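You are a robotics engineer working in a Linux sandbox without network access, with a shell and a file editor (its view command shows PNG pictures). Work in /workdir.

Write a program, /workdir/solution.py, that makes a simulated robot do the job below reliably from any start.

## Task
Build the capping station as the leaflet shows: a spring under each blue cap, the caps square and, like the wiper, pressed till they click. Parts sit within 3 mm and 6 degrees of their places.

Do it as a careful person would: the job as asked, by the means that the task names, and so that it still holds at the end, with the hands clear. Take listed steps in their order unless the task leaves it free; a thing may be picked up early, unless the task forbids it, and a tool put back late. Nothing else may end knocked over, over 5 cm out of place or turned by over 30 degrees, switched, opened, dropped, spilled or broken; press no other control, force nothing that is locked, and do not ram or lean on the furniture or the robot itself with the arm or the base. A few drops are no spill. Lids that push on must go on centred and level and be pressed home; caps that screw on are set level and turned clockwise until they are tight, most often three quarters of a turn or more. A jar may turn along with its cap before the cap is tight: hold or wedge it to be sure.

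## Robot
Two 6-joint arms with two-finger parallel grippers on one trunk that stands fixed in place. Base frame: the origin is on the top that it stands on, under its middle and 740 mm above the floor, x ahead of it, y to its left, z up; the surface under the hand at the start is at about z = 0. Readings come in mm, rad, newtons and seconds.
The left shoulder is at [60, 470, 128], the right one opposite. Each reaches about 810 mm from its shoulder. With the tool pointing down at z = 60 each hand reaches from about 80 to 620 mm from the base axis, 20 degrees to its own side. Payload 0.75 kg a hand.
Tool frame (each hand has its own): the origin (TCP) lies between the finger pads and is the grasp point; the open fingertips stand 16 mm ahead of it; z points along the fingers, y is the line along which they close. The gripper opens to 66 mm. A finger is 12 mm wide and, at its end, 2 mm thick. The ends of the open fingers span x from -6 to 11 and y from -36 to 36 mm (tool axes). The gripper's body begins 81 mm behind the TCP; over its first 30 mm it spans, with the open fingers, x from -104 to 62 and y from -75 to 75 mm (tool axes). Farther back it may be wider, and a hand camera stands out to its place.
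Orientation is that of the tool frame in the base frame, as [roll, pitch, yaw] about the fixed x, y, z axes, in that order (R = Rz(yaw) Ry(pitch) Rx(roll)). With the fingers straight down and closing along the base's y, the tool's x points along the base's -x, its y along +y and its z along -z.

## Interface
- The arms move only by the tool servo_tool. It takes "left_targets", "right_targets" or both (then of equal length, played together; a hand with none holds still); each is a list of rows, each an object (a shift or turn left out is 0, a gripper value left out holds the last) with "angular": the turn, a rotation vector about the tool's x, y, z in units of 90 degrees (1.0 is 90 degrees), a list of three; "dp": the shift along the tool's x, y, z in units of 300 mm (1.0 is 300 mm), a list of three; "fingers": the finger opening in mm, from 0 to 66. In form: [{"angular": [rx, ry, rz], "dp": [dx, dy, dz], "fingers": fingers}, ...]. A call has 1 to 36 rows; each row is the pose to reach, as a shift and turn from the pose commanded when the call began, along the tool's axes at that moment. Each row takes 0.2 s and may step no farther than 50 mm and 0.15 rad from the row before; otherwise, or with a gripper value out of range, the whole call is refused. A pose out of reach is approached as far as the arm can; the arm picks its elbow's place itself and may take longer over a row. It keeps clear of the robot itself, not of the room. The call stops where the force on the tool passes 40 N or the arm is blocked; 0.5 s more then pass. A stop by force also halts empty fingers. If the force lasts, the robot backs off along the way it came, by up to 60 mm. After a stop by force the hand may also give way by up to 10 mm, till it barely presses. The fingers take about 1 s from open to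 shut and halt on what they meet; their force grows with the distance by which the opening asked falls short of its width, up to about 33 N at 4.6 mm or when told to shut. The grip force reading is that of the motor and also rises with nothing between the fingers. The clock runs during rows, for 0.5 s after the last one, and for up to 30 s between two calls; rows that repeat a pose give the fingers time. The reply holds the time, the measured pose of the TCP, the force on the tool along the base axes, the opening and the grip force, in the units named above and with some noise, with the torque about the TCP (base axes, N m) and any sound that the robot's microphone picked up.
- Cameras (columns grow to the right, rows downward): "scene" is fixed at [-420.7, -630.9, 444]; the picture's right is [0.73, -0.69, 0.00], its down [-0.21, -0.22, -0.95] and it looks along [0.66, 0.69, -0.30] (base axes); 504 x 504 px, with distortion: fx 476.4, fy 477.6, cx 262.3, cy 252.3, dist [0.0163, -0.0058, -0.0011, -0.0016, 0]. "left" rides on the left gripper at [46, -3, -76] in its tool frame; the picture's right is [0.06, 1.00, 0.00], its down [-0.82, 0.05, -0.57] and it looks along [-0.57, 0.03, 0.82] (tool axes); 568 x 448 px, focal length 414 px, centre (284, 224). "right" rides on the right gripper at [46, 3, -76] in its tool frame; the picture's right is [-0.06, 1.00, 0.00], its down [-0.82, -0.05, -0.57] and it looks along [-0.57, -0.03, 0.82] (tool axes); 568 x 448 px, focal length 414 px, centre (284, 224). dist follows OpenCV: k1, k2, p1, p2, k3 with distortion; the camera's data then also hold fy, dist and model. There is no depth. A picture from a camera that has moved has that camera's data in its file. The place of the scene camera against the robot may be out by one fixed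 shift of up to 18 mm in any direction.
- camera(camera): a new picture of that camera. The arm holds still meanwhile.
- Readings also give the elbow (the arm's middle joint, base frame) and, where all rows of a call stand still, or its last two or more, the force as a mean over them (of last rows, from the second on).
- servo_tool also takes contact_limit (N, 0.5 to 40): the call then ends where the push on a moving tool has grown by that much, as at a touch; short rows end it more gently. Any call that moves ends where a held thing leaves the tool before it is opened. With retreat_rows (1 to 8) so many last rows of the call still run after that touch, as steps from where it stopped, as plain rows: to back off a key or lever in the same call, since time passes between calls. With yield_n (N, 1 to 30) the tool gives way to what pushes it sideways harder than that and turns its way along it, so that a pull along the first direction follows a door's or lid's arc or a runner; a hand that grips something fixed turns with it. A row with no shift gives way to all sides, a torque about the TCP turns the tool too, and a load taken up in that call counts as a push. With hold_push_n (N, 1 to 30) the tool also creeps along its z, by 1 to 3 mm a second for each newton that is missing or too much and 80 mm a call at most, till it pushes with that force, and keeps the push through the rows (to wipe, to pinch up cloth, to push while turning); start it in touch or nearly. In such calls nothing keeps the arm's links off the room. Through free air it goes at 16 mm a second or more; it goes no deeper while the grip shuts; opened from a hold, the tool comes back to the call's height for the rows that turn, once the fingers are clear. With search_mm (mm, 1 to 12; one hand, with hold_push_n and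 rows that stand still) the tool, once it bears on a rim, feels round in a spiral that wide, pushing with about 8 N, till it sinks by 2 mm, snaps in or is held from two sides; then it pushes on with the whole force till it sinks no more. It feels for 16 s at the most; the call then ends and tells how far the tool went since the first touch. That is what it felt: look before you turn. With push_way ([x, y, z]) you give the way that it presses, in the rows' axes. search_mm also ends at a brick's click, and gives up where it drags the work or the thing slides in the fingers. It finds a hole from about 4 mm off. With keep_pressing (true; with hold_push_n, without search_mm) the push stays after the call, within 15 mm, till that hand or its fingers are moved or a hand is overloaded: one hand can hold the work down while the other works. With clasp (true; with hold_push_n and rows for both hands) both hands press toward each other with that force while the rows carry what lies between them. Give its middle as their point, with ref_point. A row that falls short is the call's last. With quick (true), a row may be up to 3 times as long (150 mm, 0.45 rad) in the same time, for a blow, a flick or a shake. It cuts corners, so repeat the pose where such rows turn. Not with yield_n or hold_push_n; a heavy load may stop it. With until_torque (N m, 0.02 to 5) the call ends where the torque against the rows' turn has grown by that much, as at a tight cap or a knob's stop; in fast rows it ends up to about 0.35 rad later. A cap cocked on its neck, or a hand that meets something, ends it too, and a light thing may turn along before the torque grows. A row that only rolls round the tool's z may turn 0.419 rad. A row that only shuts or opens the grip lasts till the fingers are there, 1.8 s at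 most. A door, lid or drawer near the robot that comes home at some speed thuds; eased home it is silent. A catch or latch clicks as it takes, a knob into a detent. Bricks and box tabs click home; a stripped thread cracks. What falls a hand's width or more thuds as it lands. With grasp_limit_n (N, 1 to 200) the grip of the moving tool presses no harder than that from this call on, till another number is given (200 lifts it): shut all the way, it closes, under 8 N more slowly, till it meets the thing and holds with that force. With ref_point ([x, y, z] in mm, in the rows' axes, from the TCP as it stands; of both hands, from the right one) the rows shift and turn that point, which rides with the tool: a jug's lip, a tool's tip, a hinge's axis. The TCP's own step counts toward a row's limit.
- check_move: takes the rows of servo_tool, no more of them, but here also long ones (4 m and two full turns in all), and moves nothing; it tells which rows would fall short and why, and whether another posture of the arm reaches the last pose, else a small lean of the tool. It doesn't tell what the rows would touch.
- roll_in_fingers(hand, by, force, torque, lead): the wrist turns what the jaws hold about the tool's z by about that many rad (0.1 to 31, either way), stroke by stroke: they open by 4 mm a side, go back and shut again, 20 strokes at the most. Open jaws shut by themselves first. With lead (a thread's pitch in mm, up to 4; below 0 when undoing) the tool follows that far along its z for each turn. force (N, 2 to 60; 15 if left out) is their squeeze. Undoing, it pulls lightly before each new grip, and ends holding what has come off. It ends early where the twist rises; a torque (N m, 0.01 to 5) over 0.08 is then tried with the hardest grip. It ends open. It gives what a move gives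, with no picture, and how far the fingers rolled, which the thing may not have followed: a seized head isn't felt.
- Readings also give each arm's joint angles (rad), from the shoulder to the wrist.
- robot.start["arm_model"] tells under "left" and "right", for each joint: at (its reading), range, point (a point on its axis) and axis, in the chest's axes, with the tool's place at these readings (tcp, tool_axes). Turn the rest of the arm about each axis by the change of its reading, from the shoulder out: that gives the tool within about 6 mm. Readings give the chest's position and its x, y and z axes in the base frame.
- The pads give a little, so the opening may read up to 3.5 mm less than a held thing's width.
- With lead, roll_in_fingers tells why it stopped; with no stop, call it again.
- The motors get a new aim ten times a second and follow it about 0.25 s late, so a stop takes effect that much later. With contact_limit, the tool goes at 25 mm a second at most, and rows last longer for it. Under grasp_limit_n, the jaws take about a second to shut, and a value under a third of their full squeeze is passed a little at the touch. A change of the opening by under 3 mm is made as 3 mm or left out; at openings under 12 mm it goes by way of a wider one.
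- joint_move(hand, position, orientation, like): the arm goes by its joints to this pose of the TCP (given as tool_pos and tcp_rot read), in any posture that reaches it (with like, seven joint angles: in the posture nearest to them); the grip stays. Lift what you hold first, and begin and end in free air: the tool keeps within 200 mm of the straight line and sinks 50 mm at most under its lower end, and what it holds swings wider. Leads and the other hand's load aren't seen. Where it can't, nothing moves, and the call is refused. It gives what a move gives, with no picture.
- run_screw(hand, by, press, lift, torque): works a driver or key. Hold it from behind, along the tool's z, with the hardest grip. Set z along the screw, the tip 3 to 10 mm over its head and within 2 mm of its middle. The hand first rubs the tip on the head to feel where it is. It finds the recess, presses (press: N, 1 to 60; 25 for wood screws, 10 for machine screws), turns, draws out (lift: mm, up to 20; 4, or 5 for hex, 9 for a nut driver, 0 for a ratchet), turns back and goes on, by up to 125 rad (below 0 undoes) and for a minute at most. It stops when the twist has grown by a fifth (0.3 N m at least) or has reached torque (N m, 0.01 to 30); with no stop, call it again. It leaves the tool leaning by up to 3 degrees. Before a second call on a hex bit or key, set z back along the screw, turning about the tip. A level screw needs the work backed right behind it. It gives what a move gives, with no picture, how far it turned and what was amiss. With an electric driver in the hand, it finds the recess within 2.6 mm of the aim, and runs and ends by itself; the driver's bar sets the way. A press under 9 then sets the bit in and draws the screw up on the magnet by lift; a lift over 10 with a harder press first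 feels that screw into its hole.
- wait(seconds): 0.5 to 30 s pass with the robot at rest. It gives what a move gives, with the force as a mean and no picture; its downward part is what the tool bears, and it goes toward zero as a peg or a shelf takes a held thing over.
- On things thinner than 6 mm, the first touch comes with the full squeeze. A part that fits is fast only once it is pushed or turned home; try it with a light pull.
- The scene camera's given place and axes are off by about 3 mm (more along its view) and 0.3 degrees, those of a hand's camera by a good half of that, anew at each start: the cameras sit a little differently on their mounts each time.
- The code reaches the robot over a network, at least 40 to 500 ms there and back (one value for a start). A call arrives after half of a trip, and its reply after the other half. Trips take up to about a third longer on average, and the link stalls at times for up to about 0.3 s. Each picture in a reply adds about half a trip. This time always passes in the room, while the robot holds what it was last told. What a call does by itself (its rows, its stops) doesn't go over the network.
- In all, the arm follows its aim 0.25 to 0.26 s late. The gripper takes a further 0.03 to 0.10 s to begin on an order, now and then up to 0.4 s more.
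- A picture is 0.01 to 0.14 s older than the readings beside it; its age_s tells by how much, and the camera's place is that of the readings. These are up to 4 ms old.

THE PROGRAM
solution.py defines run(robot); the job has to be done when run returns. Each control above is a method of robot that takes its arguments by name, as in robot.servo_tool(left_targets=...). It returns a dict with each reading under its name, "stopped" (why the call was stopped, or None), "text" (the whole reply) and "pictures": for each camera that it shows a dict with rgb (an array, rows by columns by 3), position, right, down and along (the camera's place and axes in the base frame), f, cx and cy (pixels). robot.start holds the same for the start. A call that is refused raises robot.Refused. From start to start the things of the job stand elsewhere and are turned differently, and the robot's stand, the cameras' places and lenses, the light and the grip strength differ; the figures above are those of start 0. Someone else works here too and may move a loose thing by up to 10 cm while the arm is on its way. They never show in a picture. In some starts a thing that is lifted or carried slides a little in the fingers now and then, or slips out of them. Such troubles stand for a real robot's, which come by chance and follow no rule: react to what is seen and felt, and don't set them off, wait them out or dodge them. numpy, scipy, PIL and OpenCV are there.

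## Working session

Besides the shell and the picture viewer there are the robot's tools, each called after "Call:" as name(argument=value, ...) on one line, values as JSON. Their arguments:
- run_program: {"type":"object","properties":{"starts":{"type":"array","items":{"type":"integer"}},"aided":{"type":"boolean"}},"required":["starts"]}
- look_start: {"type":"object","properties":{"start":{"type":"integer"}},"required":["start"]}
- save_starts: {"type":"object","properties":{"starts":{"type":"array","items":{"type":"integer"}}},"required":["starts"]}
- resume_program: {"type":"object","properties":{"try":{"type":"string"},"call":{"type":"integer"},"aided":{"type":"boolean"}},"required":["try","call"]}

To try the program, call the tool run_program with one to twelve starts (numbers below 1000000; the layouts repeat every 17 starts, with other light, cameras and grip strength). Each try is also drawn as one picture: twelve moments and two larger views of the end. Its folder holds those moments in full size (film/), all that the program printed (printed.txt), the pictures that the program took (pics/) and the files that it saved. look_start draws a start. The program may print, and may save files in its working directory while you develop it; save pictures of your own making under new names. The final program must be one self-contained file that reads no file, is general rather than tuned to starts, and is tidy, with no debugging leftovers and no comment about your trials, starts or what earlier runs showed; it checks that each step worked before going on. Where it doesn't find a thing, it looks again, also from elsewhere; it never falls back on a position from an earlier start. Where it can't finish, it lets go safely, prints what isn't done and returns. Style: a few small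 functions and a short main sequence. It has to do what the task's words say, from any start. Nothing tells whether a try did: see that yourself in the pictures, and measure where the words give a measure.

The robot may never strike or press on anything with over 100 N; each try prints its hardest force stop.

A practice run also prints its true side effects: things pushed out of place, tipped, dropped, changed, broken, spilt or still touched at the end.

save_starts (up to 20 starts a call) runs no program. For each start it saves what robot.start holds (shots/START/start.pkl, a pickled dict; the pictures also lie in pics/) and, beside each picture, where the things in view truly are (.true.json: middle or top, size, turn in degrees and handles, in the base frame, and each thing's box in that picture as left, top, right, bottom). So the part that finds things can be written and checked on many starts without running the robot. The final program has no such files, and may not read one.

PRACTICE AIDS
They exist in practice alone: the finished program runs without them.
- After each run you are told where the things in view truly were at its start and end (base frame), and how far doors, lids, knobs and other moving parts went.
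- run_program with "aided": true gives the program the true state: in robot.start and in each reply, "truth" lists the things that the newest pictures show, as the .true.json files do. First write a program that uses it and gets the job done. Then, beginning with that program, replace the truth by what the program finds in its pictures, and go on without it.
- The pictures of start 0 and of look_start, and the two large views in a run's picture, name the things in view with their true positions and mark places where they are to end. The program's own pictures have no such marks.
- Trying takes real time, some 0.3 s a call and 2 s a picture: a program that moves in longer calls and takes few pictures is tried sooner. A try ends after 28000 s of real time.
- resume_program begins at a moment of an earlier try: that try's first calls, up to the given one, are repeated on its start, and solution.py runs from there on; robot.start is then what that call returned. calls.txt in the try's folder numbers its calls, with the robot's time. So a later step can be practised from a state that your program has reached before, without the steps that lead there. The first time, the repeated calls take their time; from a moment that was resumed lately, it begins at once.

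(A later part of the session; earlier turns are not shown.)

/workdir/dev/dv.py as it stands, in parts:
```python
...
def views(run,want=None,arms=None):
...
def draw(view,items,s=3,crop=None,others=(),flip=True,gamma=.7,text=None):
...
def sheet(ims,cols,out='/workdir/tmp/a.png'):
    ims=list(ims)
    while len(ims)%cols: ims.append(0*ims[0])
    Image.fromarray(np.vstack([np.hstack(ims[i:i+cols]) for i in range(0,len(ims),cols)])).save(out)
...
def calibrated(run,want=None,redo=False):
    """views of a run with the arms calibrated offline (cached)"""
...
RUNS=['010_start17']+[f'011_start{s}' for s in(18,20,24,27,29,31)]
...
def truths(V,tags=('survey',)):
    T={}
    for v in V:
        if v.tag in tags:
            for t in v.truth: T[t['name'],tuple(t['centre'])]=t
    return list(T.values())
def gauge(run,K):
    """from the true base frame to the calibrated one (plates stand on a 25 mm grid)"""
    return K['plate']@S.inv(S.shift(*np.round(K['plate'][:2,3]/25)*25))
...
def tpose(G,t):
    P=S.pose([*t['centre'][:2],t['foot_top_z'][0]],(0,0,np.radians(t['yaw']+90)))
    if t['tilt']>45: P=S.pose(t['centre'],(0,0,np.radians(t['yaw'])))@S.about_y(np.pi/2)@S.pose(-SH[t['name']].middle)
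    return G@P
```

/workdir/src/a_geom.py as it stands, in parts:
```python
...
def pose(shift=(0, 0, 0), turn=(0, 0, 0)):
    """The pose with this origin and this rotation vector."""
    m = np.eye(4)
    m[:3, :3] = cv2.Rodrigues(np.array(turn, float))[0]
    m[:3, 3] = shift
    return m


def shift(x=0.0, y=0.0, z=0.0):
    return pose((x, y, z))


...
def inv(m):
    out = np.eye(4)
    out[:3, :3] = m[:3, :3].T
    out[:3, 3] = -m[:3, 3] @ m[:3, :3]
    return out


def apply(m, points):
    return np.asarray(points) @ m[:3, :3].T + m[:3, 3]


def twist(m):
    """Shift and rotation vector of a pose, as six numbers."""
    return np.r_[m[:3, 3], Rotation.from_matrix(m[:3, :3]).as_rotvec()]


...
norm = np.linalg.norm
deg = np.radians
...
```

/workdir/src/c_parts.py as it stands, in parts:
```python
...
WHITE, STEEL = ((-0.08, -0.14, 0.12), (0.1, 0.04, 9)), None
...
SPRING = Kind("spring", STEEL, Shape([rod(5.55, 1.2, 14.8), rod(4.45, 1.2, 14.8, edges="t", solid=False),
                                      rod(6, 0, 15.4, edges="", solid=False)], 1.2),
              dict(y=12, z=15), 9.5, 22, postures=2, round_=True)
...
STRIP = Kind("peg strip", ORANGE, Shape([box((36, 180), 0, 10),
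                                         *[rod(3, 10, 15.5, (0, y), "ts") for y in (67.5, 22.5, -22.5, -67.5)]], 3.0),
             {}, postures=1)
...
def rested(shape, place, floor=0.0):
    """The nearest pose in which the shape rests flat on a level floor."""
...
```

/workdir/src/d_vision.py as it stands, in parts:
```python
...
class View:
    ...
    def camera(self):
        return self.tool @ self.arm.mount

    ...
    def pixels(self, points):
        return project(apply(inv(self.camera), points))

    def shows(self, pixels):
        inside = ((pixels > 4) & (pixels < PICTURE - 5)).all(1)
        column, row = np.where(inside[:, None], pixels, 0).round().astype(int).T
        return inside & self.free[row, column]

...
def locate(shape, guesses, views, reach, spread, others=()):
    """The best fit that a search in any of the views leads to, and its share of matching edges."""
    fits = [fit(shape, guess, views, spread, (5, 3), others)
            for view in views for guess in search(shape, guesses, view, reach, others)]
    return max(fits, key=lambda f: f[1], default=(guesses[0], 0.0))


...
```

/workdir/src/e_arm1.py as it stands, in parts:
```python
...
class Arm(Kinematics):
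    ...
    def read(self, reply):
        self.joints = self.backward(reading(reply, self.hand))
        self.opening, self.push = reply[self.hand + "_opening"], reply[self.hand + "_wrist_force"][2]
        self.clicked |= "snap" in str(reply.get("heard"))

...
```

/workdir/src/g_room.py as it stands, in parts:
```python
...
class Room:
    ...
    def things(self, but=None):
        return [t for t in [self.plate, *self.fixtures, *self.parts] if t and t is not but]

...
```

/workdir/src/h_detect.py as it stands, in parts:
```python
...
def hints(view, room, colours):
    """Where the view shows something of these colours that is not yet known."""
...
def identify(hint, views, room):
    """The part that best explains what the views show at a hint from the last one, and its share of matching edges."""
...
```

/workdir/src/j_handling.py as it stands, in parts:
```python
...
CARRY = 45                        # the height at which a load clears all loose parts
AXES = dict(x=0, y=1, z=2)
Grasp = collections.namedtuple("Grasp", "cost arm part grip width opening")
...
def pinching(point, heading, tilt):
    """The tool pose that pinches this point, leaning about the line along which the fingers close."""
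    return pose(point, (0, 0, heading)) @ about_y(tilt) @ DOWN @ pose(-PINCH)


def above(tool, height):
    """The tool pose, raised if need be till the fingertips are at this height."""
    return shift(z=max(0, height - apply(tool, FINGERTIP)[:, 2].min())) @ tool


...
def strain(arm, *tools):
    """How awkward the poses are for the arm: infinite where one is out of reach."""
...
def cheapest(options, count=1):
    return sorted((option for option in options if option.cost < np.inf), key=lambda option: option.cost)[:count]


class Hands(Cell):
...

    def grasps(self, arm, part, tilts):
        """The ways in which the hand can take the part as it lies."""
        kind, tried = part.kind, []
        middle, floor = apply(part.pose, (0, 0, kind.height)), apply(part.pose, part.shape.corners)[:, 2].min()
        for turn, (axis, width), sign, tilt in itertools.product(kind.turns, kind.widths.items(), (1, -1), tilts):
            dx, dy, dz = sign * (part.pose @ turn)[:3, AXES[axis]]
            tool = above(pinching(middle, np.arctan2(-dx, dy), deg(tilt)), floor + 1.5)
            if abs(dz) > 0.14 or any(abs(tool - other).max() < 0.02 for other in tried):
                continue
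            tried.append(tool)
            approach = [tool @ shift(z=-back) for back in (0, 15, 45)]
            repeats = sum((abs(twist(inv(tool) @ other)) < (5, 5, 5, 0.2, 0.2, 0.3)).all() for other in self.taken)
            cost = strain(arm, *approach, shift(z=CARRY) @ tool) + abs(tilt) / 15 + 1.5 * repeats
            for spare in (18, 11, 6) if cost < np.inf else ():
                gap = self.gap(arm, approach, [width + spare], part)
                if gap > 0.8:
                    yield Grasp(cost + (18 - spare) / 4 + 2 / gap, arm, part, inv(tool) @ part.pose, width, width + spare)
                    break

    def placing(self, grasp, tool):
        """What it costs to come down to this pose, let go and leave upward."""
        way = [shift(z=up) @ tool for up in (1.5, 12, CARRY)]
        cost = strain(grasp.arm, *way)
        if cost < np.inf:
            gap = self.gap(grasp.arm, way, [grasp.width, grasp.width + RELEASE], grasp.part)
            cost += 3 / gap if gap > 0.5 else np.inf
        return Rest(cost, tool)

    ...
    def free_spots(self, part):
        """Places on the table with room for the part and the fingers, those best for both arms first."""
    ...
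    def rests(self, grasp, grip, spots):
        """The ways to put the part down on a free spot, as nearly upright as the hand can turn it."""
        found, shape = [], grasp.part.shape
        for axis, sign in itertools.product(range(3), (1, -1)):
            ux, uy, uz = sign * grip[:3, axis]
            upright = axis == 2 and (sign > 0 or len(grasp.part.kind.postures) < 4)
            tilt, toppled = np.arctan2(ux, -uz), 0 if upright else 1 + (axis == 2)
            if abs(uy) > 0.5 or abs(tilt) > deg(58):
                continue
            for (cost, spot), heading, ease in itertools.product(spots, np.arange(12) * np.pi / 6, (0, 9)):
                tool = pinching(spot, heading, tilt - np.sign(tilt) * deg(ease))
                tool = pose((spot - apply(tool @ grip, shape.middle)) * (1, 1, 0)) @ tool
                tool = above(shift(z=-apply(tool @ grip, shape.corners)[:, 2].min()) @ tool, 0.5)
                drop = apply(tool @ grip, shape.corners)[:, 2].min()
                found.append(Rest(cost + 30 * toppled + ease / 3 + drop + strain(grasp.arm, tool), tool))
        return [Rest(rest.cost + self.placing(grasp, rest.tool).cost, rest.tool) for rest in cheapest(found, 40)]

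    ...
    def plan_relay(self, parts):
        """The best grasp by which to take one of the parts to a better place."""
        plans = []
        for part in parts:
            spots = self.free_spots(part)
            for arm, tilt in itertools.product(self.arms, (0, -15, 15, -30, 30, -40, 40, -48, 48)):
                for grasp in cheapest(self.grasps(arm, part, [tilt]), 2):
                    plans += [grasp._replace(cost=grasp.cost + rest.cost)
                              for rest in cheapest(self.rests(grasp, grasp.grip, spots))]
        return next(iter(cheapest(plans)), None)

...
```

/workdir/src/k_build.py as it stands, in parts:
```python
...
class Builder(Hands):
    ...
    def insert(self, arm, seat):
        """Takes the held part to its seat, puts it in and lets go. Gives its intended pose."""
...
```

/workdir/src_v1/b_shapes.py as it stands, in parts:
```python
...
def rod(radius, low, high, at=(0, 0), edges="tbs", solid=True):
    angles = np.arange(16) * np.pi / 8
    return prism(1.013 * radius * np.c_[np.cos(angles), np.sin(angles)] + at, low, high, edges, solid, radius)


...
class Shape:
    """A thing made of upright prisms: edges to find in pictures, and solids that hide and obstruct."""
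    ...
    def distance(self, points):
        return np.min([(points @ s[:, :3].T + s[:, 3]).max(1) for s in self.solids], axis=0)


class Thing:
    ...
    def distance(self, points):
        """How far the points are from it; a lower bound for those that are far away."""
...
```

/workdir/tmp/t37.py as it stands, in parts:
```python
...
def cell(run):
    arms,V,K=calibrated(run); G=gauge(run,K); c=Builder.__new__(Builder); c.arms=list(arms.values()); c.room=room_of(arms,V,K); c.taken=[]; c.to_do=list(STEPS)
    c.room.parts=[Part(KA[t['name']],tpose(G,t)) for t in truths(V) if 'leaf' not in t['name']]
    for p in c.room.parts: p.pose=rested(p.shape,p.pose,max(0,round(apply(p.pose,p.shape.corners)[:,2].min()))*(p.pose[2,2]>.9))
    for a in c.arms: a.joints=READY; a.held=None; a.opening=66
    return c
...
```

```bash
cd /workdir && export OMP_NUM_THREADS=1 OPENBLAS_NUM_THREADS=1 && cat > tmp/t38.py <<'EOF'
import sys,time; sys.path.insert(0,'/workdir/dev'); sys.path.insert(0,'/workdir/tmp')
from dv import *
from t37 import cell
for run in ['011_start27','011_start31','019_start40']:
    c=cell(run); part=[p for p in c.room.parts if p.kind is SPRING and p.pose[2,2]<.5][0]; print(run,part.pose[:3,3],part.pose[2,:3],apply(part.pose,part.shape.corners)[:,2].min())
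    spots=c.free_spots(part); print([(round(a,1),b[:2]) for a,b in spots])
    for arm in c.arms:
        for tilt in (0,-30,30,-40,40,-48,48):
            G=list(c.grasps(arm,part,[tilt]))
            for g in cheapest(G,3):
                R=c.rests(g,g.grip,spots); b=cheapest(R)
                print(arm.hand,tilt,len(G),g.width,g.opening,round(g.cost,1),g.grip[:3,2],g.grip[:3,3],len(R),[round(r.cost,1) for r in b])
EOF
python tmp/t38.py
```

```text
011_start27 [ 402.27 -262.08    6.08] [-1.  0.  0.] 0.0
[(np.float64(1.0), array([90., 60.])), (np.float64(1.9), array([90., 15.])), (np.float64(2.1), array([60., 90.])), (np.float64(2.2), array([ 60., -90.])), (np.float64(2.3), array([120.,  90.])), (np.float64(2.4), array([150., -90.])), (np.float64(3.1), array([ 105., -105.])), (np.float64(3.3), array([135., -45.]))]
right 0 1 12 30 1.7 [ 1. -0. -0.] [-6.2   0.   12.72] 40 [np.float64(32.1)]
011_start31 [ 437.19 -227.34    6.08] [-1.  0.  0.] 0.0
[(np.float64(0.0), array([150., -15.])), (np.float64(0.0), array([120.,  15.])), (np.float64(0.3), array([105., -30.])), (np.float64(0.7), array([150.,  45.])), (np.float64(1.0), array([90., 60.])), (np.float64(1.2), array([135., -60.])), (np.float64(2.1), array([60., 90.])), (np.float64(2.3), array([120.,  90.]))]
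right 0 2 15 33 2.4 [ 0. -1. -0.] [ 3.3   9.5  12.72] 40 [np.float64(31.0)]
right 0 2 15 26 4.2 [ 0.  1. -0.] [ 3.3  -9.5  12.72] 40 [np.float64(31.0)]
right -30 1 15 33 4.0 [-0.  1. -0.] [ 4.61 -9.5  14.26] 40 [np.float64(31.2)]
right 30 1 15 33 4.1 [ 0. -1.  0.] [ 1.97  9.5  14.31] 40 [np.float64(31.2)]
right -40 1 15 33 5.9 [-0.  1. -0.] [ 5.12 -9.5  14.16] 40 [np.float64(31.3)]
right 40 1 15 33 5.7 [ 0. -1.  0.] [ 1.44  9.5  14.21] 40 [np.float64(31.3)]
right -48 1 15 33 7.1 [-0.  1. -0.] [ 5.41 -9.5  13.9 ] 40 [np.float64(31.4)]
019_start40 [204.49  -2.3    6.08] [-1.  0.  0.] 0.0
[(np.float64(0.0), array([150., -15.])), (np.float64(0.8), array([120., -45.])), (np.float64(1.2), array([165.,  30.])), (np.float64(1.6), array([ 90., -75.])), (np.float64(1.8), array([150., -75.])), (np.float64(2.6), array([ 90., -15.])), (np.float64(2.8), array([ 120., -105.])), (np.float64(3.0), array([  60., -105.]))]
left 0 4 15 33 1.5 [ 0.  1. -0.] [ 3.3  -9.5  12.72] 40 [np.float64(31.0)]
left 0 4 15 33 1.5 [ 0. -1. -0.] [ 3.3   9.5  12.72] 40 [np.float64(31.0)]
left 0 4 12 18 4.4 [ 1. -0. -0.] [-6.2   0.   12.72] 40 [np.float64(31.0)]
left -30 2 15 33 3.5 [-0.  1. -0.] [ 4.61 -9.5  14.26] 40 [np.float64(31.2)]
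left -30 2 15 33 3.5 [ 0. -1. -0.] [ 4.61  9.5  14.26] 40 [np.float64(31.3)]
left 30 1 15 33 3.4 [ 0.  1. -0.] [ 1.97 -9.5  14.31] 40 [np.float64(31.2)]
right 0 4 15 33 1.5 [ 0.  1. -0.] [ 3.3  -9.5  12.72] 40 [np.float64(31.0)]
right 0 4 15 33 1.5 [ 0. -1. -0.] [ 3.3   9.5  12.72] 40 [np.float64(31.0)]
right 0 4 12 18 4.4 [-1. -0.  0.] [12.8   0.   12.72] 40 [np.float64(31.0)]
right -30 2 15 33 3.5 [-0.  1. -0.] [ 4.61 -9.5  14.26] 40 [np.float64(31.3)]
right -30 2 15 33 3.6 [ 0. -1. -0.] [ 4.61  9.5  14.26] 40 [np.float64(31.3)]
right 30 1 15 33 3.5 [ 0.  1. -0.] [ 1.97 -9.5  14.31] 40 [np.float64(31.2)]
```

```bash
cd /workdir && export OMP_NUM_THREADS=1 OPENBLAS_NUM_THREADS=1 && cat > tmp/t39.py <<'EOF'
import sys,time; sys.path.insert(0,'/workdir/dev'); sys.path.insert(0,'/workdir/tmp')
from dv import *
ims=[]
for run in ['011_start27','011_start31','019_start40','011_start24']:
    arms,V,K=calibrated(run); G=gauge(run,K)
    T=[t for t in truths(V) if 'spring' in t['name'] and (t['tilt']>45 or run=='011_start24' and abs(t['centre'][0]-215)<8)]
    t=T[0]; print(run,t); P=tpose(G,t); mid=apply(P,SPRING.shape.middle)
    vs=sorted([v for v in V if v.shows(v.pixels(mid[None]))[0]],key=lambda v:norm(v.camera[:3,3]-mid))[:3]
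    for v in vs: ims.append(draw(v,[(SPRING.shape,P)],3,360,text=run))
sheet(ims,3)
EOF
python tmp/t39.py
```

```text
011_start27 {'name': 'cap spring', 'centre': [401.0, -265.0, 6.0], 'size': [12.0, 12.0, 15.0], 'yaw': -141.0, 'tilt': 90, 'foot_top_z': [-2.0, 13.0]}
011_start31 {'name': 'cap spring', 'centre': [434.0, -223.0, 6.0], 'size': [12.0, 12.0, 15.0], 'yaw': 101.0, 'tilt': 90, 'foot_top_z': [-2.0, 13.0]}
019_start40 {'name': 'cap spring', 'centre': [199.0, 7.0, 6.0], 'size': [12.0, 12.0, 15.0], 'yaw': 95.0, 'tilt': 90, 'foot_top_z': [-2.0, 13.0]}Traceback (most recent call last):
  File "/workdir/tmp/t39.py", line 7, in <module>
    t=T[0]; print(run,t); P=tpose(G,t); mid=apply(P,SPRING.shape.middle)
      ~^^^
IndexError: list index out of range
```

```bash
cd /workdir && export OMP_NUM_THREADS=1 OPENBLAS_NUM_THREADS=1 && sed -i "s/abs(t\['centre'\]\[0\]-215)<8/np.hypot(t['centre'][0]-215,t['centre'][1]-10)<25/" tmp/t39.py && python tmp/t39.py
```

```text
011_start27 {'name': 'cap spring', 'centre': [401.0, -265.0, 6.0], 'size': [12.0, 12.0, 15.0], 'yaw': -141.0, 'tilt': 90, 'foot_top_z': [-2.0, 13.0]}
011_start31 {'name': 'cap spring', 'centre': [434.0, -223.0, 6.0], 'size': [12.0, 12.0, 15.0], 'yaw': 101.0, 'tilt': 90, 'foot_top_z': [-2.0, 13.0]}
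019_start40 {'name': 'cap spring', 'centre': [199.0, 7.0, 6.0], 'size': [12.0, 12.0, 15.0], 'yaw': 95.0, 'tilt': 90, 'foot_top_z': [-2.0, 13.0]}
011_start24 {'name': 'cap spring', 'centre': [207.0, 5.0, 8.0], 'size': [12.0, 12.0, 15.0], 'yaw': -55.0, 'tilt': 0, 'foot_top_z': [0.0, 15.0]}
```

View /workdir/tmp/a.png

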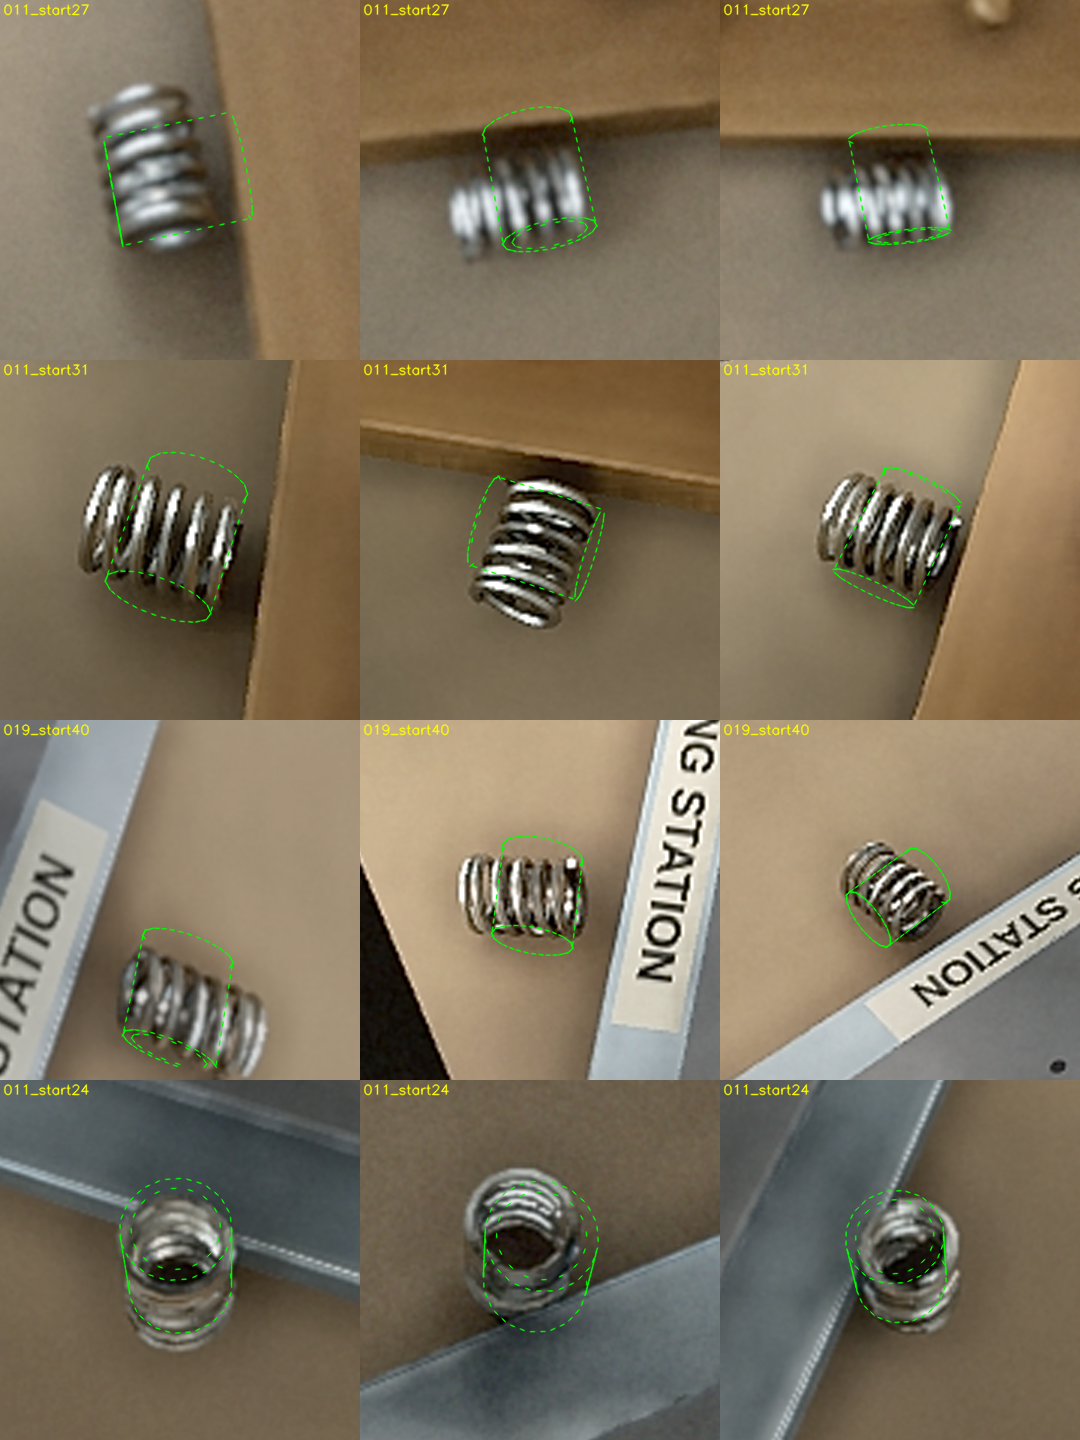

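```bash
cd /workdir && export OMP_NUM_THREADS=1 OPENBLAS_NUM_THREADS=1 && sed -i "s/P=S.pose(t\['centre'\],(0,0,np.radians(t\['yaw'\])))@S.about_y/P=S.pose(t['centre'],(0,0,np.radians(t['yaw']+90)))@S.about_y/" dev/dv.py && python - <<'EOF'
import re
p='/workdir/src/j_handling.py'; s=open(p).read()
old=s[s.index("    def grasps(self"):s.index("    def placing(self")]
new='''    def grasps(self, arm, part, tilts):
        """The ways in which the hand can take the part as it lies."""
        kind, tried = part.kind, []
        middle, floor = apply(part.pose, (0, 0, kind.height)), apply(part.pose, part.shape.corners)[:, 2].min()
        for turn, (axis, width), sign, tilt in itertools.product(kind.turns, kind.widths.items(), (1, -1), tilts):
            dx, dy, dz = sign * (part.pose @ turn)[:3, AXES[axis]]
            lowest = above(pinching(middle, np.arctan2(-dx, dy), deg(tilt)), floor + 1.5)
            if abs(dz) > 0.14 or any(abs(lowest - other).max() < 0.02 for other in tried):
                continue
            tried.append(lowest)
            repeats = sum((abs(twist(inv(lowest) @ other)) < (5, 5, 5, 0.2, 0.2, 0.3)).all() for other in self.taken)
            cost = strain(arm, lowest, lowest @ shift(z=-45), shift(z=CARRY) @ lowest) + abs(tilt) / 15 + 1.5 * repeats
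            for higher, spare in itertools.product((0, 2.5), (18, 11, 6)) if cost < np.inf else ():
                tool = shift(z=higher) @ lowest
                gap = self.gap(arm, [tool @ shift(z=-back) for back in (0, 15, 45)], [width + spare], part)
                if gap > 0.8:
                    cost += higher + (18 - spare) / 4 + 2 / gap
                    yield Grasp(cost, arm, part, inv(tool) @ part.pose, width, width + spare)
                    break

'''
open(p,'w').write(s.replace(old,new))
EOF
python tmp/t38.py
```

```text
011_start27 [ 391.45 -260.93    6.08] [-1.  0.  0.] 0.0
[(np.float64(1.0), array([90., 60.])), (np.float64(1.9), array([90., 15.])), (np.float64(2.1), array([60., 90.])), (np.float64(2.2), array([ 60., -90.])), (np.float64(2.3), array([120.,  90.])), (np.float64(2.4), array([150., -90.])), (np.float64(3.1), array([ 105., -105.])), (np.float64(3.3), array([135., -45.]))]
011_start31 [ 443.21 -218.27    6.08] [-1.  0.  0.] 0.0
[(np.float64(0.0), array([150., -15.])), (np.float64(0.0), array([120.,  15.])), (np.float64(0.3), array([105., -30.])), (np.float64(0.7), array([150.,  45.])), (np.float64(1.0), array([90., 60.])), (np.float64(1.2), array([135., -60.])), (np.float64(2.1), array([60., 90.])), (np.float64(2.3), array([120.,  90.]))]
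right 0 2 12 30 1.4 [ 1. -0. -0.] [-6.2   0.   12.72] 40 [np.float64(31.0)]
right 0 2 12 30 1.6 [-1. -0.  0.] [12.8   0.   12.72] 40 [np.float64(31.0)]
right -30 2 12 30 3.6 [ 0.87 -0.   -0.5 ] [-3.62  0.   19.01] 40 [np.float64(31.2)]
right -30 2 12 30 7.0 [-0.87 -0.    0.5 ] [14.08  0.   11.68] 40 [np.float64(30.8)]
right 30 1 12 30 3.8 [-0.87 -0.   -0.5 ] [10.2   0.   19.06] 40 [np.float64(31.2)]
right -40 1 12 30 5.0 [ 0.77 -0.   -0.64] [-2.16  0.   20.27] 40 []
right 40 1 12 30 4.9 [-0.77 -0.   -0.64] [ 8.72  0.   20.32] 40 [np.float64(1.2)]
right -48 1 12 30 6.2 [ 0.67 -0.   -0.74] [-0.95  0.   20.96] 40 [np.float64(2.6)]
019_start40 [211.52   6.01   6.08] [-1.  0.  0.] 0.0
[(np.float64(0.0), array([150., -15.])), (np.float64(0.8), array([120., -45.])), (np.float64(1.2), array([165.,  30.])), (np.float64(1.6), array([ 90., -75.])), (np.float64(1.8), array([150., -75.])), (np.float64(2.6), array([ 90., -15.])), (np.float64(2.8), array([ 120., -105.])), (np.float64(3.0), array([  60., -105.]))]
left 0 4 12 30 1.5 [ 1. -0. -0.] [-6.2  -0.   12.72] 40 [np.float64(31.0)]
left 0 4 12 30 1.5 [-1. -0.  0.] [12.8  -0.   12.72] 40 [np.float64(31.0)]
left 0 4 15 21 4.4 [-0. -1. -0.] [ 3.3   9.5  12.72] 40 [np.float64(31.0)]
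left -30 3 12 30 3.5 [ 0.87 -0.   -0.5 ] [-3.62  0.   19.01] 40 [np.float64(31.3)]
left -30 3 12 30 3.5 [-0.87 -0.    0.5 ] [12.83 -0.    9.51] 40 [np.float64(31.3)]
left -30 3 15 21 9.2 [-0. -1. -0.] [ 5.86  9.5  16.43] 40 [np.float64(30.8)]
left 30 2 12 30 3.4 [ 0.87 -0.    0.5 ] [-6.26  0.    9.56] 40 [np.float64(31.2)]
left 30 2 15 21 9.6 [-0.  1. -0.] [ 0.72 -9.5  16.47] 40 [np.float64(30.8)]
left -40 1 15 21 11.7 [-0. -1. -0.] [ 6.72  9.5  16.08] 40 [np.float64(30.9)]
left 40 1 15 21 11.9 [ 0.  1. -0.] [-0.16 -9.5  16.13] 40 [np.float64(31.1)]
right 0 4 12 30 1.5 [ 1. -0. -0.] [-6.2  -0.   12.72] 40 [np.float64(31.0)]
right 0 4 12 30 1.5 [-1. -0.  0.] [12.8  -0.   12.72] 40 [np.float64(31.0)]
right 0 4 15 21 4.4 [-0.  1. -0.] [ 3.3  -9.5  12.72] 40 [np.float64(31.0)]
right -30 3 12 30 3.5 [ 0.87 -0.   -0.5 ] [-3.62  0.   19.01] 40 [np.float64(31.3)]
right -30 3 12 30 3.6 [-0.87 -0.    0.5 ] [12.83 -0.    9.51] 40 [np.float64(31.3)]
right -30 3 15 21 8.6 [-0.  1. -0.] [ 5.86 -9.5  16.43] 40 [np.float64(30.8)]
right 30 2 12 30 3.5 [ 0.87 -0.    0.5 ] [-6.26  0.    9.56] 40 [np.float64(31.1)]
right 30 2 15 21 8.8 [-0. -1. -0.] [ 0.72  9.5  16.47] 40 [np.float64(30.7)]
right -40 1 15 21 10.3 [-0.  1. -0.] [ 6.72 -9.5  16.08] 40 [np.float64(30.9)]
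right -48 1 15 21 11.8 [-0.  1.  0.] [ 7.26 -9.5  15.57] 40 [np.float64(31.0)]
```

```bash
cd /workdir && export OMP_NUM_THREADS=1 OPENBLAS_NUM_THREADS=1 && python - <<'EOF'
p='/workdir/src/j_handling.py'; s=open(p).read()
s=s.replace("np.arange(12) * np.pi / 6, (0, 9)):","np.arange(12) * np.pi / 6, (0, 8, 16)):").replace("ease / 3 + drop","ease / 6 + drop")
s=s.replace("abs(tilt) > deg(58)","abs(tilt) > deg(65)").replace("(0, -15, 15, -30, 30, -40, 40, -48, 48)","(0, -15, 15, -33, 33, -45, 45)")
open(p,'w').write(s)
EOF
cat > tmp/t39.py <<'EOF'
import sys,time; sys.path.insert(0,'/workdir/dev'); sys.path.insert(0,'/workdir/tmp')
from dv import *
from t37 import cell
ims=[]
for run in ['011_start27','011_start31','019_start40']:
    arms,V,K=calibrated(run); c=cell(run)
    part=[p for p in c.room.parts if p.kind is SPRING and p.pose[2,2]<.5][0]; mid=part.middle; c.room.parts.remove(part)
    vs=sorted([v for v in V if v.shows(v.pixels(mid[None]))[0]],key=lambda v:norm(v.camera[:3,3]-mid))[:3]
    for p in c.room.parts:
        if p.kind is STRIP and p.distance(mid)[0]<20: p.pose,m=locate(p.shape,[p.pose],vs,20,(3,3,1,.01,.01,.1)); print('strip',m)
    hs=hints(vs[-1],c.room,[STEEL]); h=min(hs,key=lambda h:norm(h.spot-mid))
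    q,m=identify(h,vs,c.room); print(run,m,q.middle,mid,q.pose[:3,2],part.pose[:3,2],min(t.distance(q.middle)[0] for t in c.room.things()))
    for v in vs: ims.append(draw(v,[(SPRING.shape,q.pose)],3,360,text=run))
    c.room.parts.append(q); part=q
    for k in range(4):
        t0=time.time(); g=c.plan_relay([part])
        if not g: print('no plan'); break
        tool=part.pose@inv(g.grip); rest=cheapest(c.rests(g,g.grip,c.free_spots(part)))[0]; part.pose=rest.tool@g.grip
        print('  ',g.arm.hand,g.width,g.opening,round(g.cost,1),np.degrees(np.arcsin([tool[2,0],rest.tool[2,0]])),part.middle,part.pose[:3,2],round(time.time()-t0)); part.pose=rested(part.shape,part.pose)
        if part.pose[2,2]>.9: break
sheet(ims,3)
EOF
python tmp/t39.py
```

```text
strip 0.6237762237762238
    is it spring 0 [0. 0. 1.] 0.52 0.91
    is it spring 0 [1. 0. 0.] 0.54 0.93
011_start27 0.5380710659898477 [ 394.19 -266.93    6.08] [ 396.29 -266.92    6.08] [0.78 0.63 0.  ] [ 0.63 -0.78  0.  ] 7.418359703515506
no plan
strip 0.8985024958402662
    is it spring 0 [0. 0. 1.] 0.56 1.1
    is it spring 0 [1. 0. 0.] 0.78 1.96
011_start31 0.7816593886462883 [ 433.83 -219.9     6.08] [ 435.67 -219.79    6.08] [-0.98 -0.21 -0.  ] [-0.98 -0.2   0.  ] 11.22798036120281
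   right 12 30 6.8 [ 33. -49.] [120.    15.     8.47] [-0.07  0.12  0.99] 3
    is it spring 0 [0. 0. 1.] 0.6 1.27
    is it spring 0 [1. 0. 0.] 0.82 2.07
    is it spring 5.3 [0. 0. 1.] 0.56 1.12
    is it spring 5.3 [1. 0. 0.] 0.67 1.48
019_start40 0.819047619047619 [202.39   5.93   6.08] [203.85   5.37   6.08] [-1.  -0.1 -0. ] [-1.   -0.08  0.  ] 13.712346949187378
   left 12 30 7.7 [ 33. -49.] [150.  -15.    9.3] [ 0.07  0.12 -0.99] 6
   right 12 30 2.4 [-0.  0.] [150.  -15.    7.7] [ 0.  0. -1.] 8
   right 12 30 2.4 [-0.  0.] [150.  -15.    7.7] [ 0.  0. -1.] 8
   right 12 30 2.4 [-0.  0.] [150.  -15.    7.7] [ 0.  0. -1.] 8
```

View /workdir/tmp/a.png

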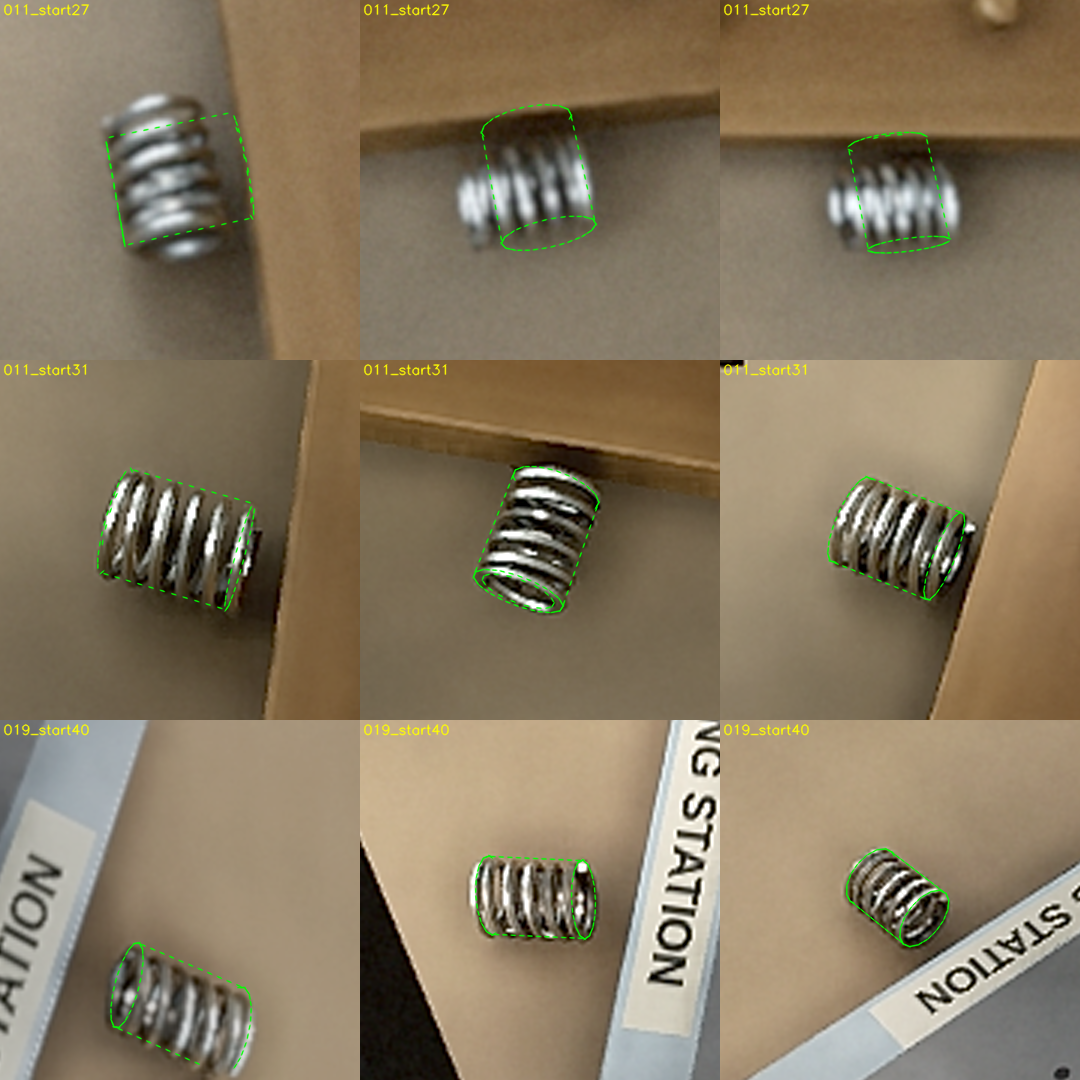

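```bash
cd /workdir && cat tmp/t34.py && export OMP_NUM_THREADS=1 OPENBLAS_NUM_THREADS=1 && python - <<'EOF'
import sys; sys.path.insert(0,'/workdir/dev')
from dv import *
for run in RUNS:
    arms,V,K=calibrated(run)
    import collections
    print(run,collections.Counter([v.tag if isinstance(v.tag,str) else v.tag[0] for v in V]))
arms,V=views('016_start0'); print([(v.n,v.tag) for v in V][-60:])
EOF
```

```text
# identify on close-ups
import sys,time; sys.path.insert(0,'/workdir/dev')
from dv import *
import io,contextlib
for run in RUNS[int(sys.argv[1])::2]:
    arms,V,K=calibrated(run); G=gauge(run,K); room=room_of(arms,V,K); T=[t for t in truths(V) if 'leaf' not in t['name']]
    groups={}
    for v in V:
        if isinstance(v.tag,tuple) and truth_of(v): groups.setdefault((v.arm.hand,v.tag[0],tuple(v.tag[1])),[]).append(v)
    for (h,name,c),vs in groups.items():
        if len(vs)<2 or len(sys.argv)>2 and sys.argv[2] not in name: continue
        t=truth_of(vs[0]); P=tpose(G,t); kind=KA[name]; t0=time.time()
        room.parts=[Part(KA[u['name']],tpose(G,u)) for u in T if u['centre']!=t['centre'] and 'spring' not in u['name'] and kind is SPRING]
        hs=[sorted(hints(v,room,kind.colour),key=lambda h:norm(h.spot-P[:3,3]))[:1] for v in vs]
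        if not hs[-1] or norm(hs[-1][0].spot[:2]-t['centre'][:2])>40: print(run,h,name,c,'NO HINT',hs); continue
        f=io.StringIO()
        with contextlib.redirect_stdout(f): part,match=identify([k for k in KINDS if k.colour is kind.colour],hs[-1][0],vs,room.near(hs[-1][0].spot,80))
        e=part.middle-apply(P,kind.shape.middle); yaw=(np.degrees(yaw_of(inv(P)@part.pose))+90)%180-90
        ok=part.kind is kind and abs(abs(part.pose[2,2])-abs(P[2,2]))<.3 and (part.pose[2,2]>-.5 or kind in(PAD,SPRING)) and norm(e)<3 and (kind.round or abs(yaw)<3) and match>.6
        print('ok ' if ok else 'BAD',run,h,name,c,part.kind.name,round(match,2),e,round(yaw,1),f'{time.time()-t0:.1f}s',' '.join(' '.join(l.split()[-2:])+' |' for l in f.getvalue().splitlines()),flush=True)
010_start17 Counter({'plate': 16, 'survey': 14, 'cap spring': 8, 'nozzle cap': 8, 'lift gear': 4, 'cap sled': 2, 'spittoon funnel': 2, 'nozzle wiper': 2, 'waste ink pad': 2, 'peg strip': 2})
011_start18 Counter({'plate': 16, 'survey': 14, 'cap spring': 8, 'nozzle cap': 8, 'waste ink pad': 2, 'cap sled': 2, 'spittoon funnel': 2, 'nozzle wiper': 2, 'peg strip': 2, 'lift gear': 2})
011_start20 Counter({'plate': 16, 'survey': 14, 'cap spring': 10, 'nozzle cap': 8, 'waste ink pad': 2, 'spittoon funnel': 2, 'nozzle wiper': 2, 'cap sled': 2, 'lift gear': 2, 'peg strip': 2})
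011_start24 Counter({'plate': 15, 'survey': 14, 'cap spring': 10, 'nozzle cap': 8, 'spittoon funnel': 2, 'waste ink pad': 2, 'nozzle wiper': 2, 'cap sled': 2, 'peg strip': 2, 'lift gear': 2})
011_start27 Counter({'survey': 14, 'plate': 13, 'cap spring': 8, 'nozzle cap': 8, 'lift gear': 4, 'spittoon funnel': 2, 'waste ink pad': 2, 'cap sled': 2, 'nozzle wiper': 2, 'peg strip': 2})
011_start29 Counter({'survey': 21, 'plate': 13, 'nozzle cap': 8, 'cap spring': 8, 'spittoon funnel': 2, 'waste ink pad': 2, 'cap sled': 2, 'nozzle wiper': 2, 'lift gear': 2, 'peg strip': 2})
011_start31 Counter({'survey': 21, 'plate': 15, 'cap spring': 8, 'nozzle cap': 8, 'nozzle wiper': 2, 'spittoon funnel': 2, 'waste ink pad': 2, 'cap sled': 2, 'lift gear': 2, 'peg strip': 2})
[(226, 'sled'), (229, 'sled'), (232, 'sled'), (237, 'sled'), (244, 'sled'), (247, 'sled'), (259, 'sled'), (264, 'sled'), (267, 'spring'), (269, 'spring'), (274, 'spring'), (288, 'spring'), (293, 'spring'), (296, 'spring'), (298, 'spring'), (303, 'spring'), (314, 'spring'), (317, 'spring'), (331, 'spring'), (334, 'spring'), (349, 'spring'), (354, 'spring'), (356, 'spring'), (360, 'spring'), (365, 'spring'), (374, 'spring'), (377, 'spring'), (392, 'spring'), (397, 'spring'), (399, 'spring'), (403, 'spring'), (408, 'spring'), (423, 'spring'), (428, 'spring'), (430, 'cap'), (433, 'cap'), (439, 'cap'), (450, 'cap'), (462, 'cap'), (464, 'cap'), (466, 'cap'), (472, 'cap'), (481, 'cap'), (493, 'cap'), (496, 'cap'), (499, 'cap'), (504, 'cap'), (513, 'cap'), (525, 'cap'), (527, 'cap'), (532, 'cap'), (537, 'cap'), (547, 'cap'), (559, 'cap'), (562, 'end'), (564, 'end'), (567, 'end'), (571, 'end'), (573, 'end'), (576, 'end')]
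```

```bash
cd /workdir && export OMP_NUM_THREADS=1 OPENBLAS_NUM_THREADS=1
cat > tmp/t40.py <<'EOF'
# spring model variants on close-ups
import sys,time; sys.path.insert(0,'/workdir/dev'); sys.path.insert(0,'/workdir/tmp')
from dv import *
from t37 import cell
import io,contextlib
base=SPRING.shape.prisms
VAR={'plain':base,
 'r2':base+[rod(5.55,z,z,edges='t',solid=False) for z in (5.7,10.3)],
 'r4':base+[rod(5.55,z,z,edges='t',solid=False) for z in (3.9,6.6,9.4,12.1)]}
res={k:[] for k in VAR}
for run in (RUNS+['019_start40'])[int(sys.argv[1])::2]:
    arms,V,K=calibrated(run); G=gauge(run,K); c=cell(run); room=c.room
    springs=[p for p in room.parts if p.kind is SPRING]; room.parts=[p for p in room.parts if p.kind is not SPRING]
    for sp in springs:
        mid=sp.middle; vs=[v for v in sorted([v for v in V if v.shows(v.pixels(mid[None]))[0]],key=lambda v:norm(v.camera[:3,3]-mid))[:2] if norm(v.camera[:3,3]-mid)<210]
        if len(vs)<2: continue
        hs=[h for h in hints(vs[-1],room,[STEEL]) if norm(h.spot-mid)<15]
        if not hs: print(run,mid,'no hint'); continue
        line=f'{run} {mid.round()} {"LY" if sp.pose[2,2]<.5 else "up"}'
        for name,pr in VAR.items():
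            SPRING.shape=Shape(pr,1.2); f=io.StringIO()
            with contextlib.redirect_stdout(f): q,m=identify(hs[0],vs,room)
            ang=np.degrees(np.arccos(abs(q.pose[:3,2]@sp.pose[:3,2]).clip(0,1))); e=q.middle-mid
            sc=sorted([float(l.split()[-1]) for l in f.getvalue().splitlines()])[::-1]
            one=[locate(SPRING.shape,[q.pose],[v],25,np.r_[3-2.3*abs(q.pose[2,:3]),.005+.1*abs(q.pose[2,:3])]) for v in vs]
            d=[norm((apply(p,SPRING.shape.middle)-q.middle)[:2]) for p,_ in one]
            line+=f' | {name} m{m:.2f} a{ang:2.0f} e{norm(e):.1f} gap{sc[0]-sc[1]:.2f} 1v {min(m for _,m in one):.2f} d{max(d):.1f}'
        print(line,flush=True)
EOF
(python tmp/t40.py 0 > tmp/o0.txt 2>&1 & python tmp/t40.py 1 > tmp/o1.txt 2>&1; wait); cat tmp/o0.txt tmp/o1.txt
```

```text
010_start17 [263. 203.   8.] up | plain m0.88 a 0 e2.7 gap1.13 1v 0.75 d0.6 | r2 m0.77 a 0 e2.8 gap0.83 1v 0.77 d0.8 | r4 m0.83 a 0 e2.8 gap1.27 1v 0.78 d0.5
010_start17 [ 255. -129.    8.] up | plain m0.76 a 0 e1.8 gap0.78 1v 0.78 d0.4 | r2 m0.76 a 0 e1.7 gap0.70 1v 0.69 d0.5 | r4 m0.69 a 0 e1.9 gap0.74 1v 0.69 d0.2
010_start17 [422. -58.   8.] up | plain m0.34 a 0 e2.2 gap0.24 1v 0.01 d8.5 | r2 m0.33 a 0 e2.2 gap0.15 1v 0.00 d1.9 | r4 m0.34 a 0 e2.4 gap0.27 1v 0.00 d8.5
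010_start17 [364. -94.   8.] up | plain m0.69 a 0 e2.1 gap0.62 1v 0.71 d0.5 | r2 m0.59 a 0 e2.4 gap0.35 1v 0.51 d0.4 | r4 m0.61 a 0 e2.2 gap0.50 1v 0.65 d0.6
011_start20 [ 354. -104.    8.] up | plain m0.78 a 0 e2.9 gap1.14 1v 0.74 d0.2 | r2 m0.63 a 0 e2.9 gap0.62 1v 0.56 d0.3 | r4 m0.61 a 0 e2.9 gap0.82 1v 0.60 d0.3
011_start20 [370. -18.   8.] up | plain m0.73 a 0 e2.6 gap0.88 1v 0.68 d0.1 | r2 m0.72 a 0 e2.6 gap1.15 1v 0.67 d0.2 | r4 m0.66 a 0 e2.7 gap0.98 1v 0.63 d0.3
011_start20 [327. 108.   8.] up | plain m0.86 a 0 e2.4 gap1.32 1v 0.86 d0.3 | r2 m0.79 a 0 e2.4 gap1.39 1v 0.77 d0.5 | r4 m0.78 a 0 e2.4 gap1.39 1v 0.71 d0.3
011_start20 [ 153. -329.    8.] up | plain m0.78 a 0 e2.7 gap1.21 1v 0.74 d0.4 | r2 m0.72 a 0 e2.8 gap1.18 1v 0.65 d0.4 | r4 m0.68 a 0 e2.7 gap0.95 1v 0.62 d0.5
011_start27 [ 396. -267.    6.] LY | plain m0.63 a89 e2.5 gap0.08 1v 0.53 d1.3 | r2 m0.58 a 1 e2.7 gap0.06 1v 0.59 d4.3 | r4 m0.64 a 3 e2.8 gap0.36 1v 0.63 d3.5
011_start27 [383.  41.   8.] up | plain m0.83 a 0 e1.7 gap1.10 1v 0.78 d0.6 | r2 m0.79 a 0 e1.7 gap0.92 1v 0.79 d0.7 | r4 m0.76 a 0 e1.7 gap1.16 1v 0.78 d1.2
011_start27 [ 268. -231.    8.] up | plain m0.65 a 0 e3.1 gap0.82 1v 0.65 d0.6 | r2 m0.65 a 0 e3.1 gap0.84 1v 0.69 d0.8 | r4 m0.65 a 0 e3.1 gap0.90 1v 0.65 d0.5
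011_start27 [ 94. -38.   8.] up | plain m0.70 a 0 e2.3 gap0.82 1v 0.67 d0.7 | r2 m0.60 a 0 e2.4 gap0.39 1v 0.60 d1.3 | r4 m0.62 a 0 e2.4 gap0.49 1v 0.61 d0.9
011_start31 [ 436. -220.    6.] LY | plain m0.72 a 1 e1.8 gap0.46 1v 0.73 d0.4 | r2 m0.75 a 0 e2.2 gap0.44 1v 0.68 d0.7 | r4 m0.75 a 4 e2.1 gap0.50 1v 0.67 d1.0
011_start31 [307. -54.  18.] up | plain m0.82 a 0 e1.3 gap0.24 1v 0.85 d0.3 | r2 m0.83 a 0 e1.3 gap0.15 1v 0.78 d1.6 | r4 m0.85 a 0 e5.0 gap0.16 1v 0.73 d2.1
011_start31 [ 359. -297.    8.] up | plain m0.87 a 0 e2.4 gap0.84 1v 0.81 d0.4 | r2 m0.84 a 0 e2.3 gap0.77 1v 0.82 d0.4 | r4 m0.88 a 0 e2.4 gap1.34 1v 0.84 d0.4
011_start31 [  66. -124.    8.] up | plain m0.89 a 0 e1.6 gap1.11 1v 0.86 d0.6 | r2 m0.84 a 0 e1.6 gap0.88 1v 0.71 d0.8 | r4 m0.77 a 0 e1.5 gap0.53 1v 0.79 d0.7
011_start18 [339.  53.  14.] up | plain m0.84 a 0 e2.3 gap0.34 1v 0.82 d0.3 | r2 m0.80 a 0 e2.2 gap0.47 1v 0.72 d1.0 | r4 m0.76 a 0 e2.2 gap0.18 1v 0.67 d0.1
011_start18 [ 285. -246.    8.] up | plain m0.73 a 0 e1.7 gap0.77 1v 0.67 d0.9 | r2 m0.71 a 0 e1.6 gap0.75 1v 0.74 d0.8 | r4 m0.71 a 0 e1.6 gap0.89 1v 0.73 d0.7
011_start18 [  95. -183.    8.] up | plain m0.84 a 0 e2.6 gap1.28 1v 0.82 d0.6 | r2 m0.78 a 0 e2.6 gap1.15 1v 0.80 d0.6 | r4 m0.76 a 0 e2.6 gap1.03 1v 0.69 d0.6
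011_start18 [ 163. -102.    8.] up | plain m0.75 a 0 e2.1 gap0.77 1v 0.71 d0.2 | r2 m0.70 a 0 e2.1 gap0.48 1v 0.67 d0.1 | r4 m0.70 a 0 e2.3 gap0.86 1v 0.63 d0.1
011_start24 [215.  11.   8.] up | plain m0.77 a 0 e2.5 gap0.57 1v 0.70 d0.8 | r2 m0.77 a 0 e2.6 gap0.63 1v 0.73 d0.7 | r4 m0.78 a 0 e2.5 gap0.56 1v 0.75 d0.7
011_start24 [361. -25.   8.] up | plain m0.70 a 0 e1.8 gap0.37 1v 0.72 d0.5 | r2 m0.70 a 0 e1.6 gap0.46 1v 0.68 d0.5 | r4 m0.68 a 0 e1.7 gap0.35 1v 0.66 d0.8
011_start24 [ 319. -143.    8.] up | plain m0.76 a 0 e1.7 gap0.70 1v 0.70 d0.2 | r2 m0.67 a 0 e1.7 gap0.53 1v 0.64 d0.6 | r4 m0.64 a 0 e1.8 gap0.43 1v 0.56 d0.2
011_start24 [ 180. -146.    8.] up | plain m0.80 a 0 e1.8 gap0.78 1v 0.83 d0.9 | r2 m0.79 a 0 e1.6 gap0.91 1v 0.77 d0.9 | r4 m0.76 a 0 e1.7 gap0.78 1v 0.72 d0.7
011_start29 [ 246. -161.    8.] up | plain m0.81 a 0 e2.0 gap1.43 1v 0.82 d0.4 | r2 m0.75 a 0 e1.9 gap0.86 1v 0.77 d0.5 | r4 m0.76 a 0 e2.0 gap1.26 1v 0.76 d0.4
011_start29 [280. -78.   8.] up | plain m0.74 a 0 e2.7 gap0.86 1v 0.81 d0.9 | r2 m0.72 a 0 e2.7 gap0.90 1v 0.72 d0.7 | r4 m0.68 a 0 e2.4 gap0.82 1v 0.69 d0.9
011_start29 [ 367. -400.    8.] up | plain m0.83 a 0 e3.3 gap1.36 1v 0.77 d0.2 | r2 m0.81 a 0 e3.3 gap1.58 1v 0.76 d0.3 | r4 m0.77 a 0 e3.2 gap1.16 1v 0.71 d0.2
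011_start29 [423. -37.   8.] up | plain m0.74 a 0 e2.4 gap0.78 1v 0.69 d0.3 | r2 m0.73 a 0 e2.5 gap0.65 1v 0.75 d0.9 | r4 m0.74 a 0 e2.6 gap0.99 1v 0.74 d0.2
019_start40 [204.   5.   6.] LY | plain m0.79 a 1 e1.7 gap0.26 1v 0.83 d0.9 | r2 m0.78 a 3 e1.8 gap0.48 1v 0.82 d1.0 | r4 m0.78 a 3 e3.2 gap0.54 1v 0.74 d1.2
```

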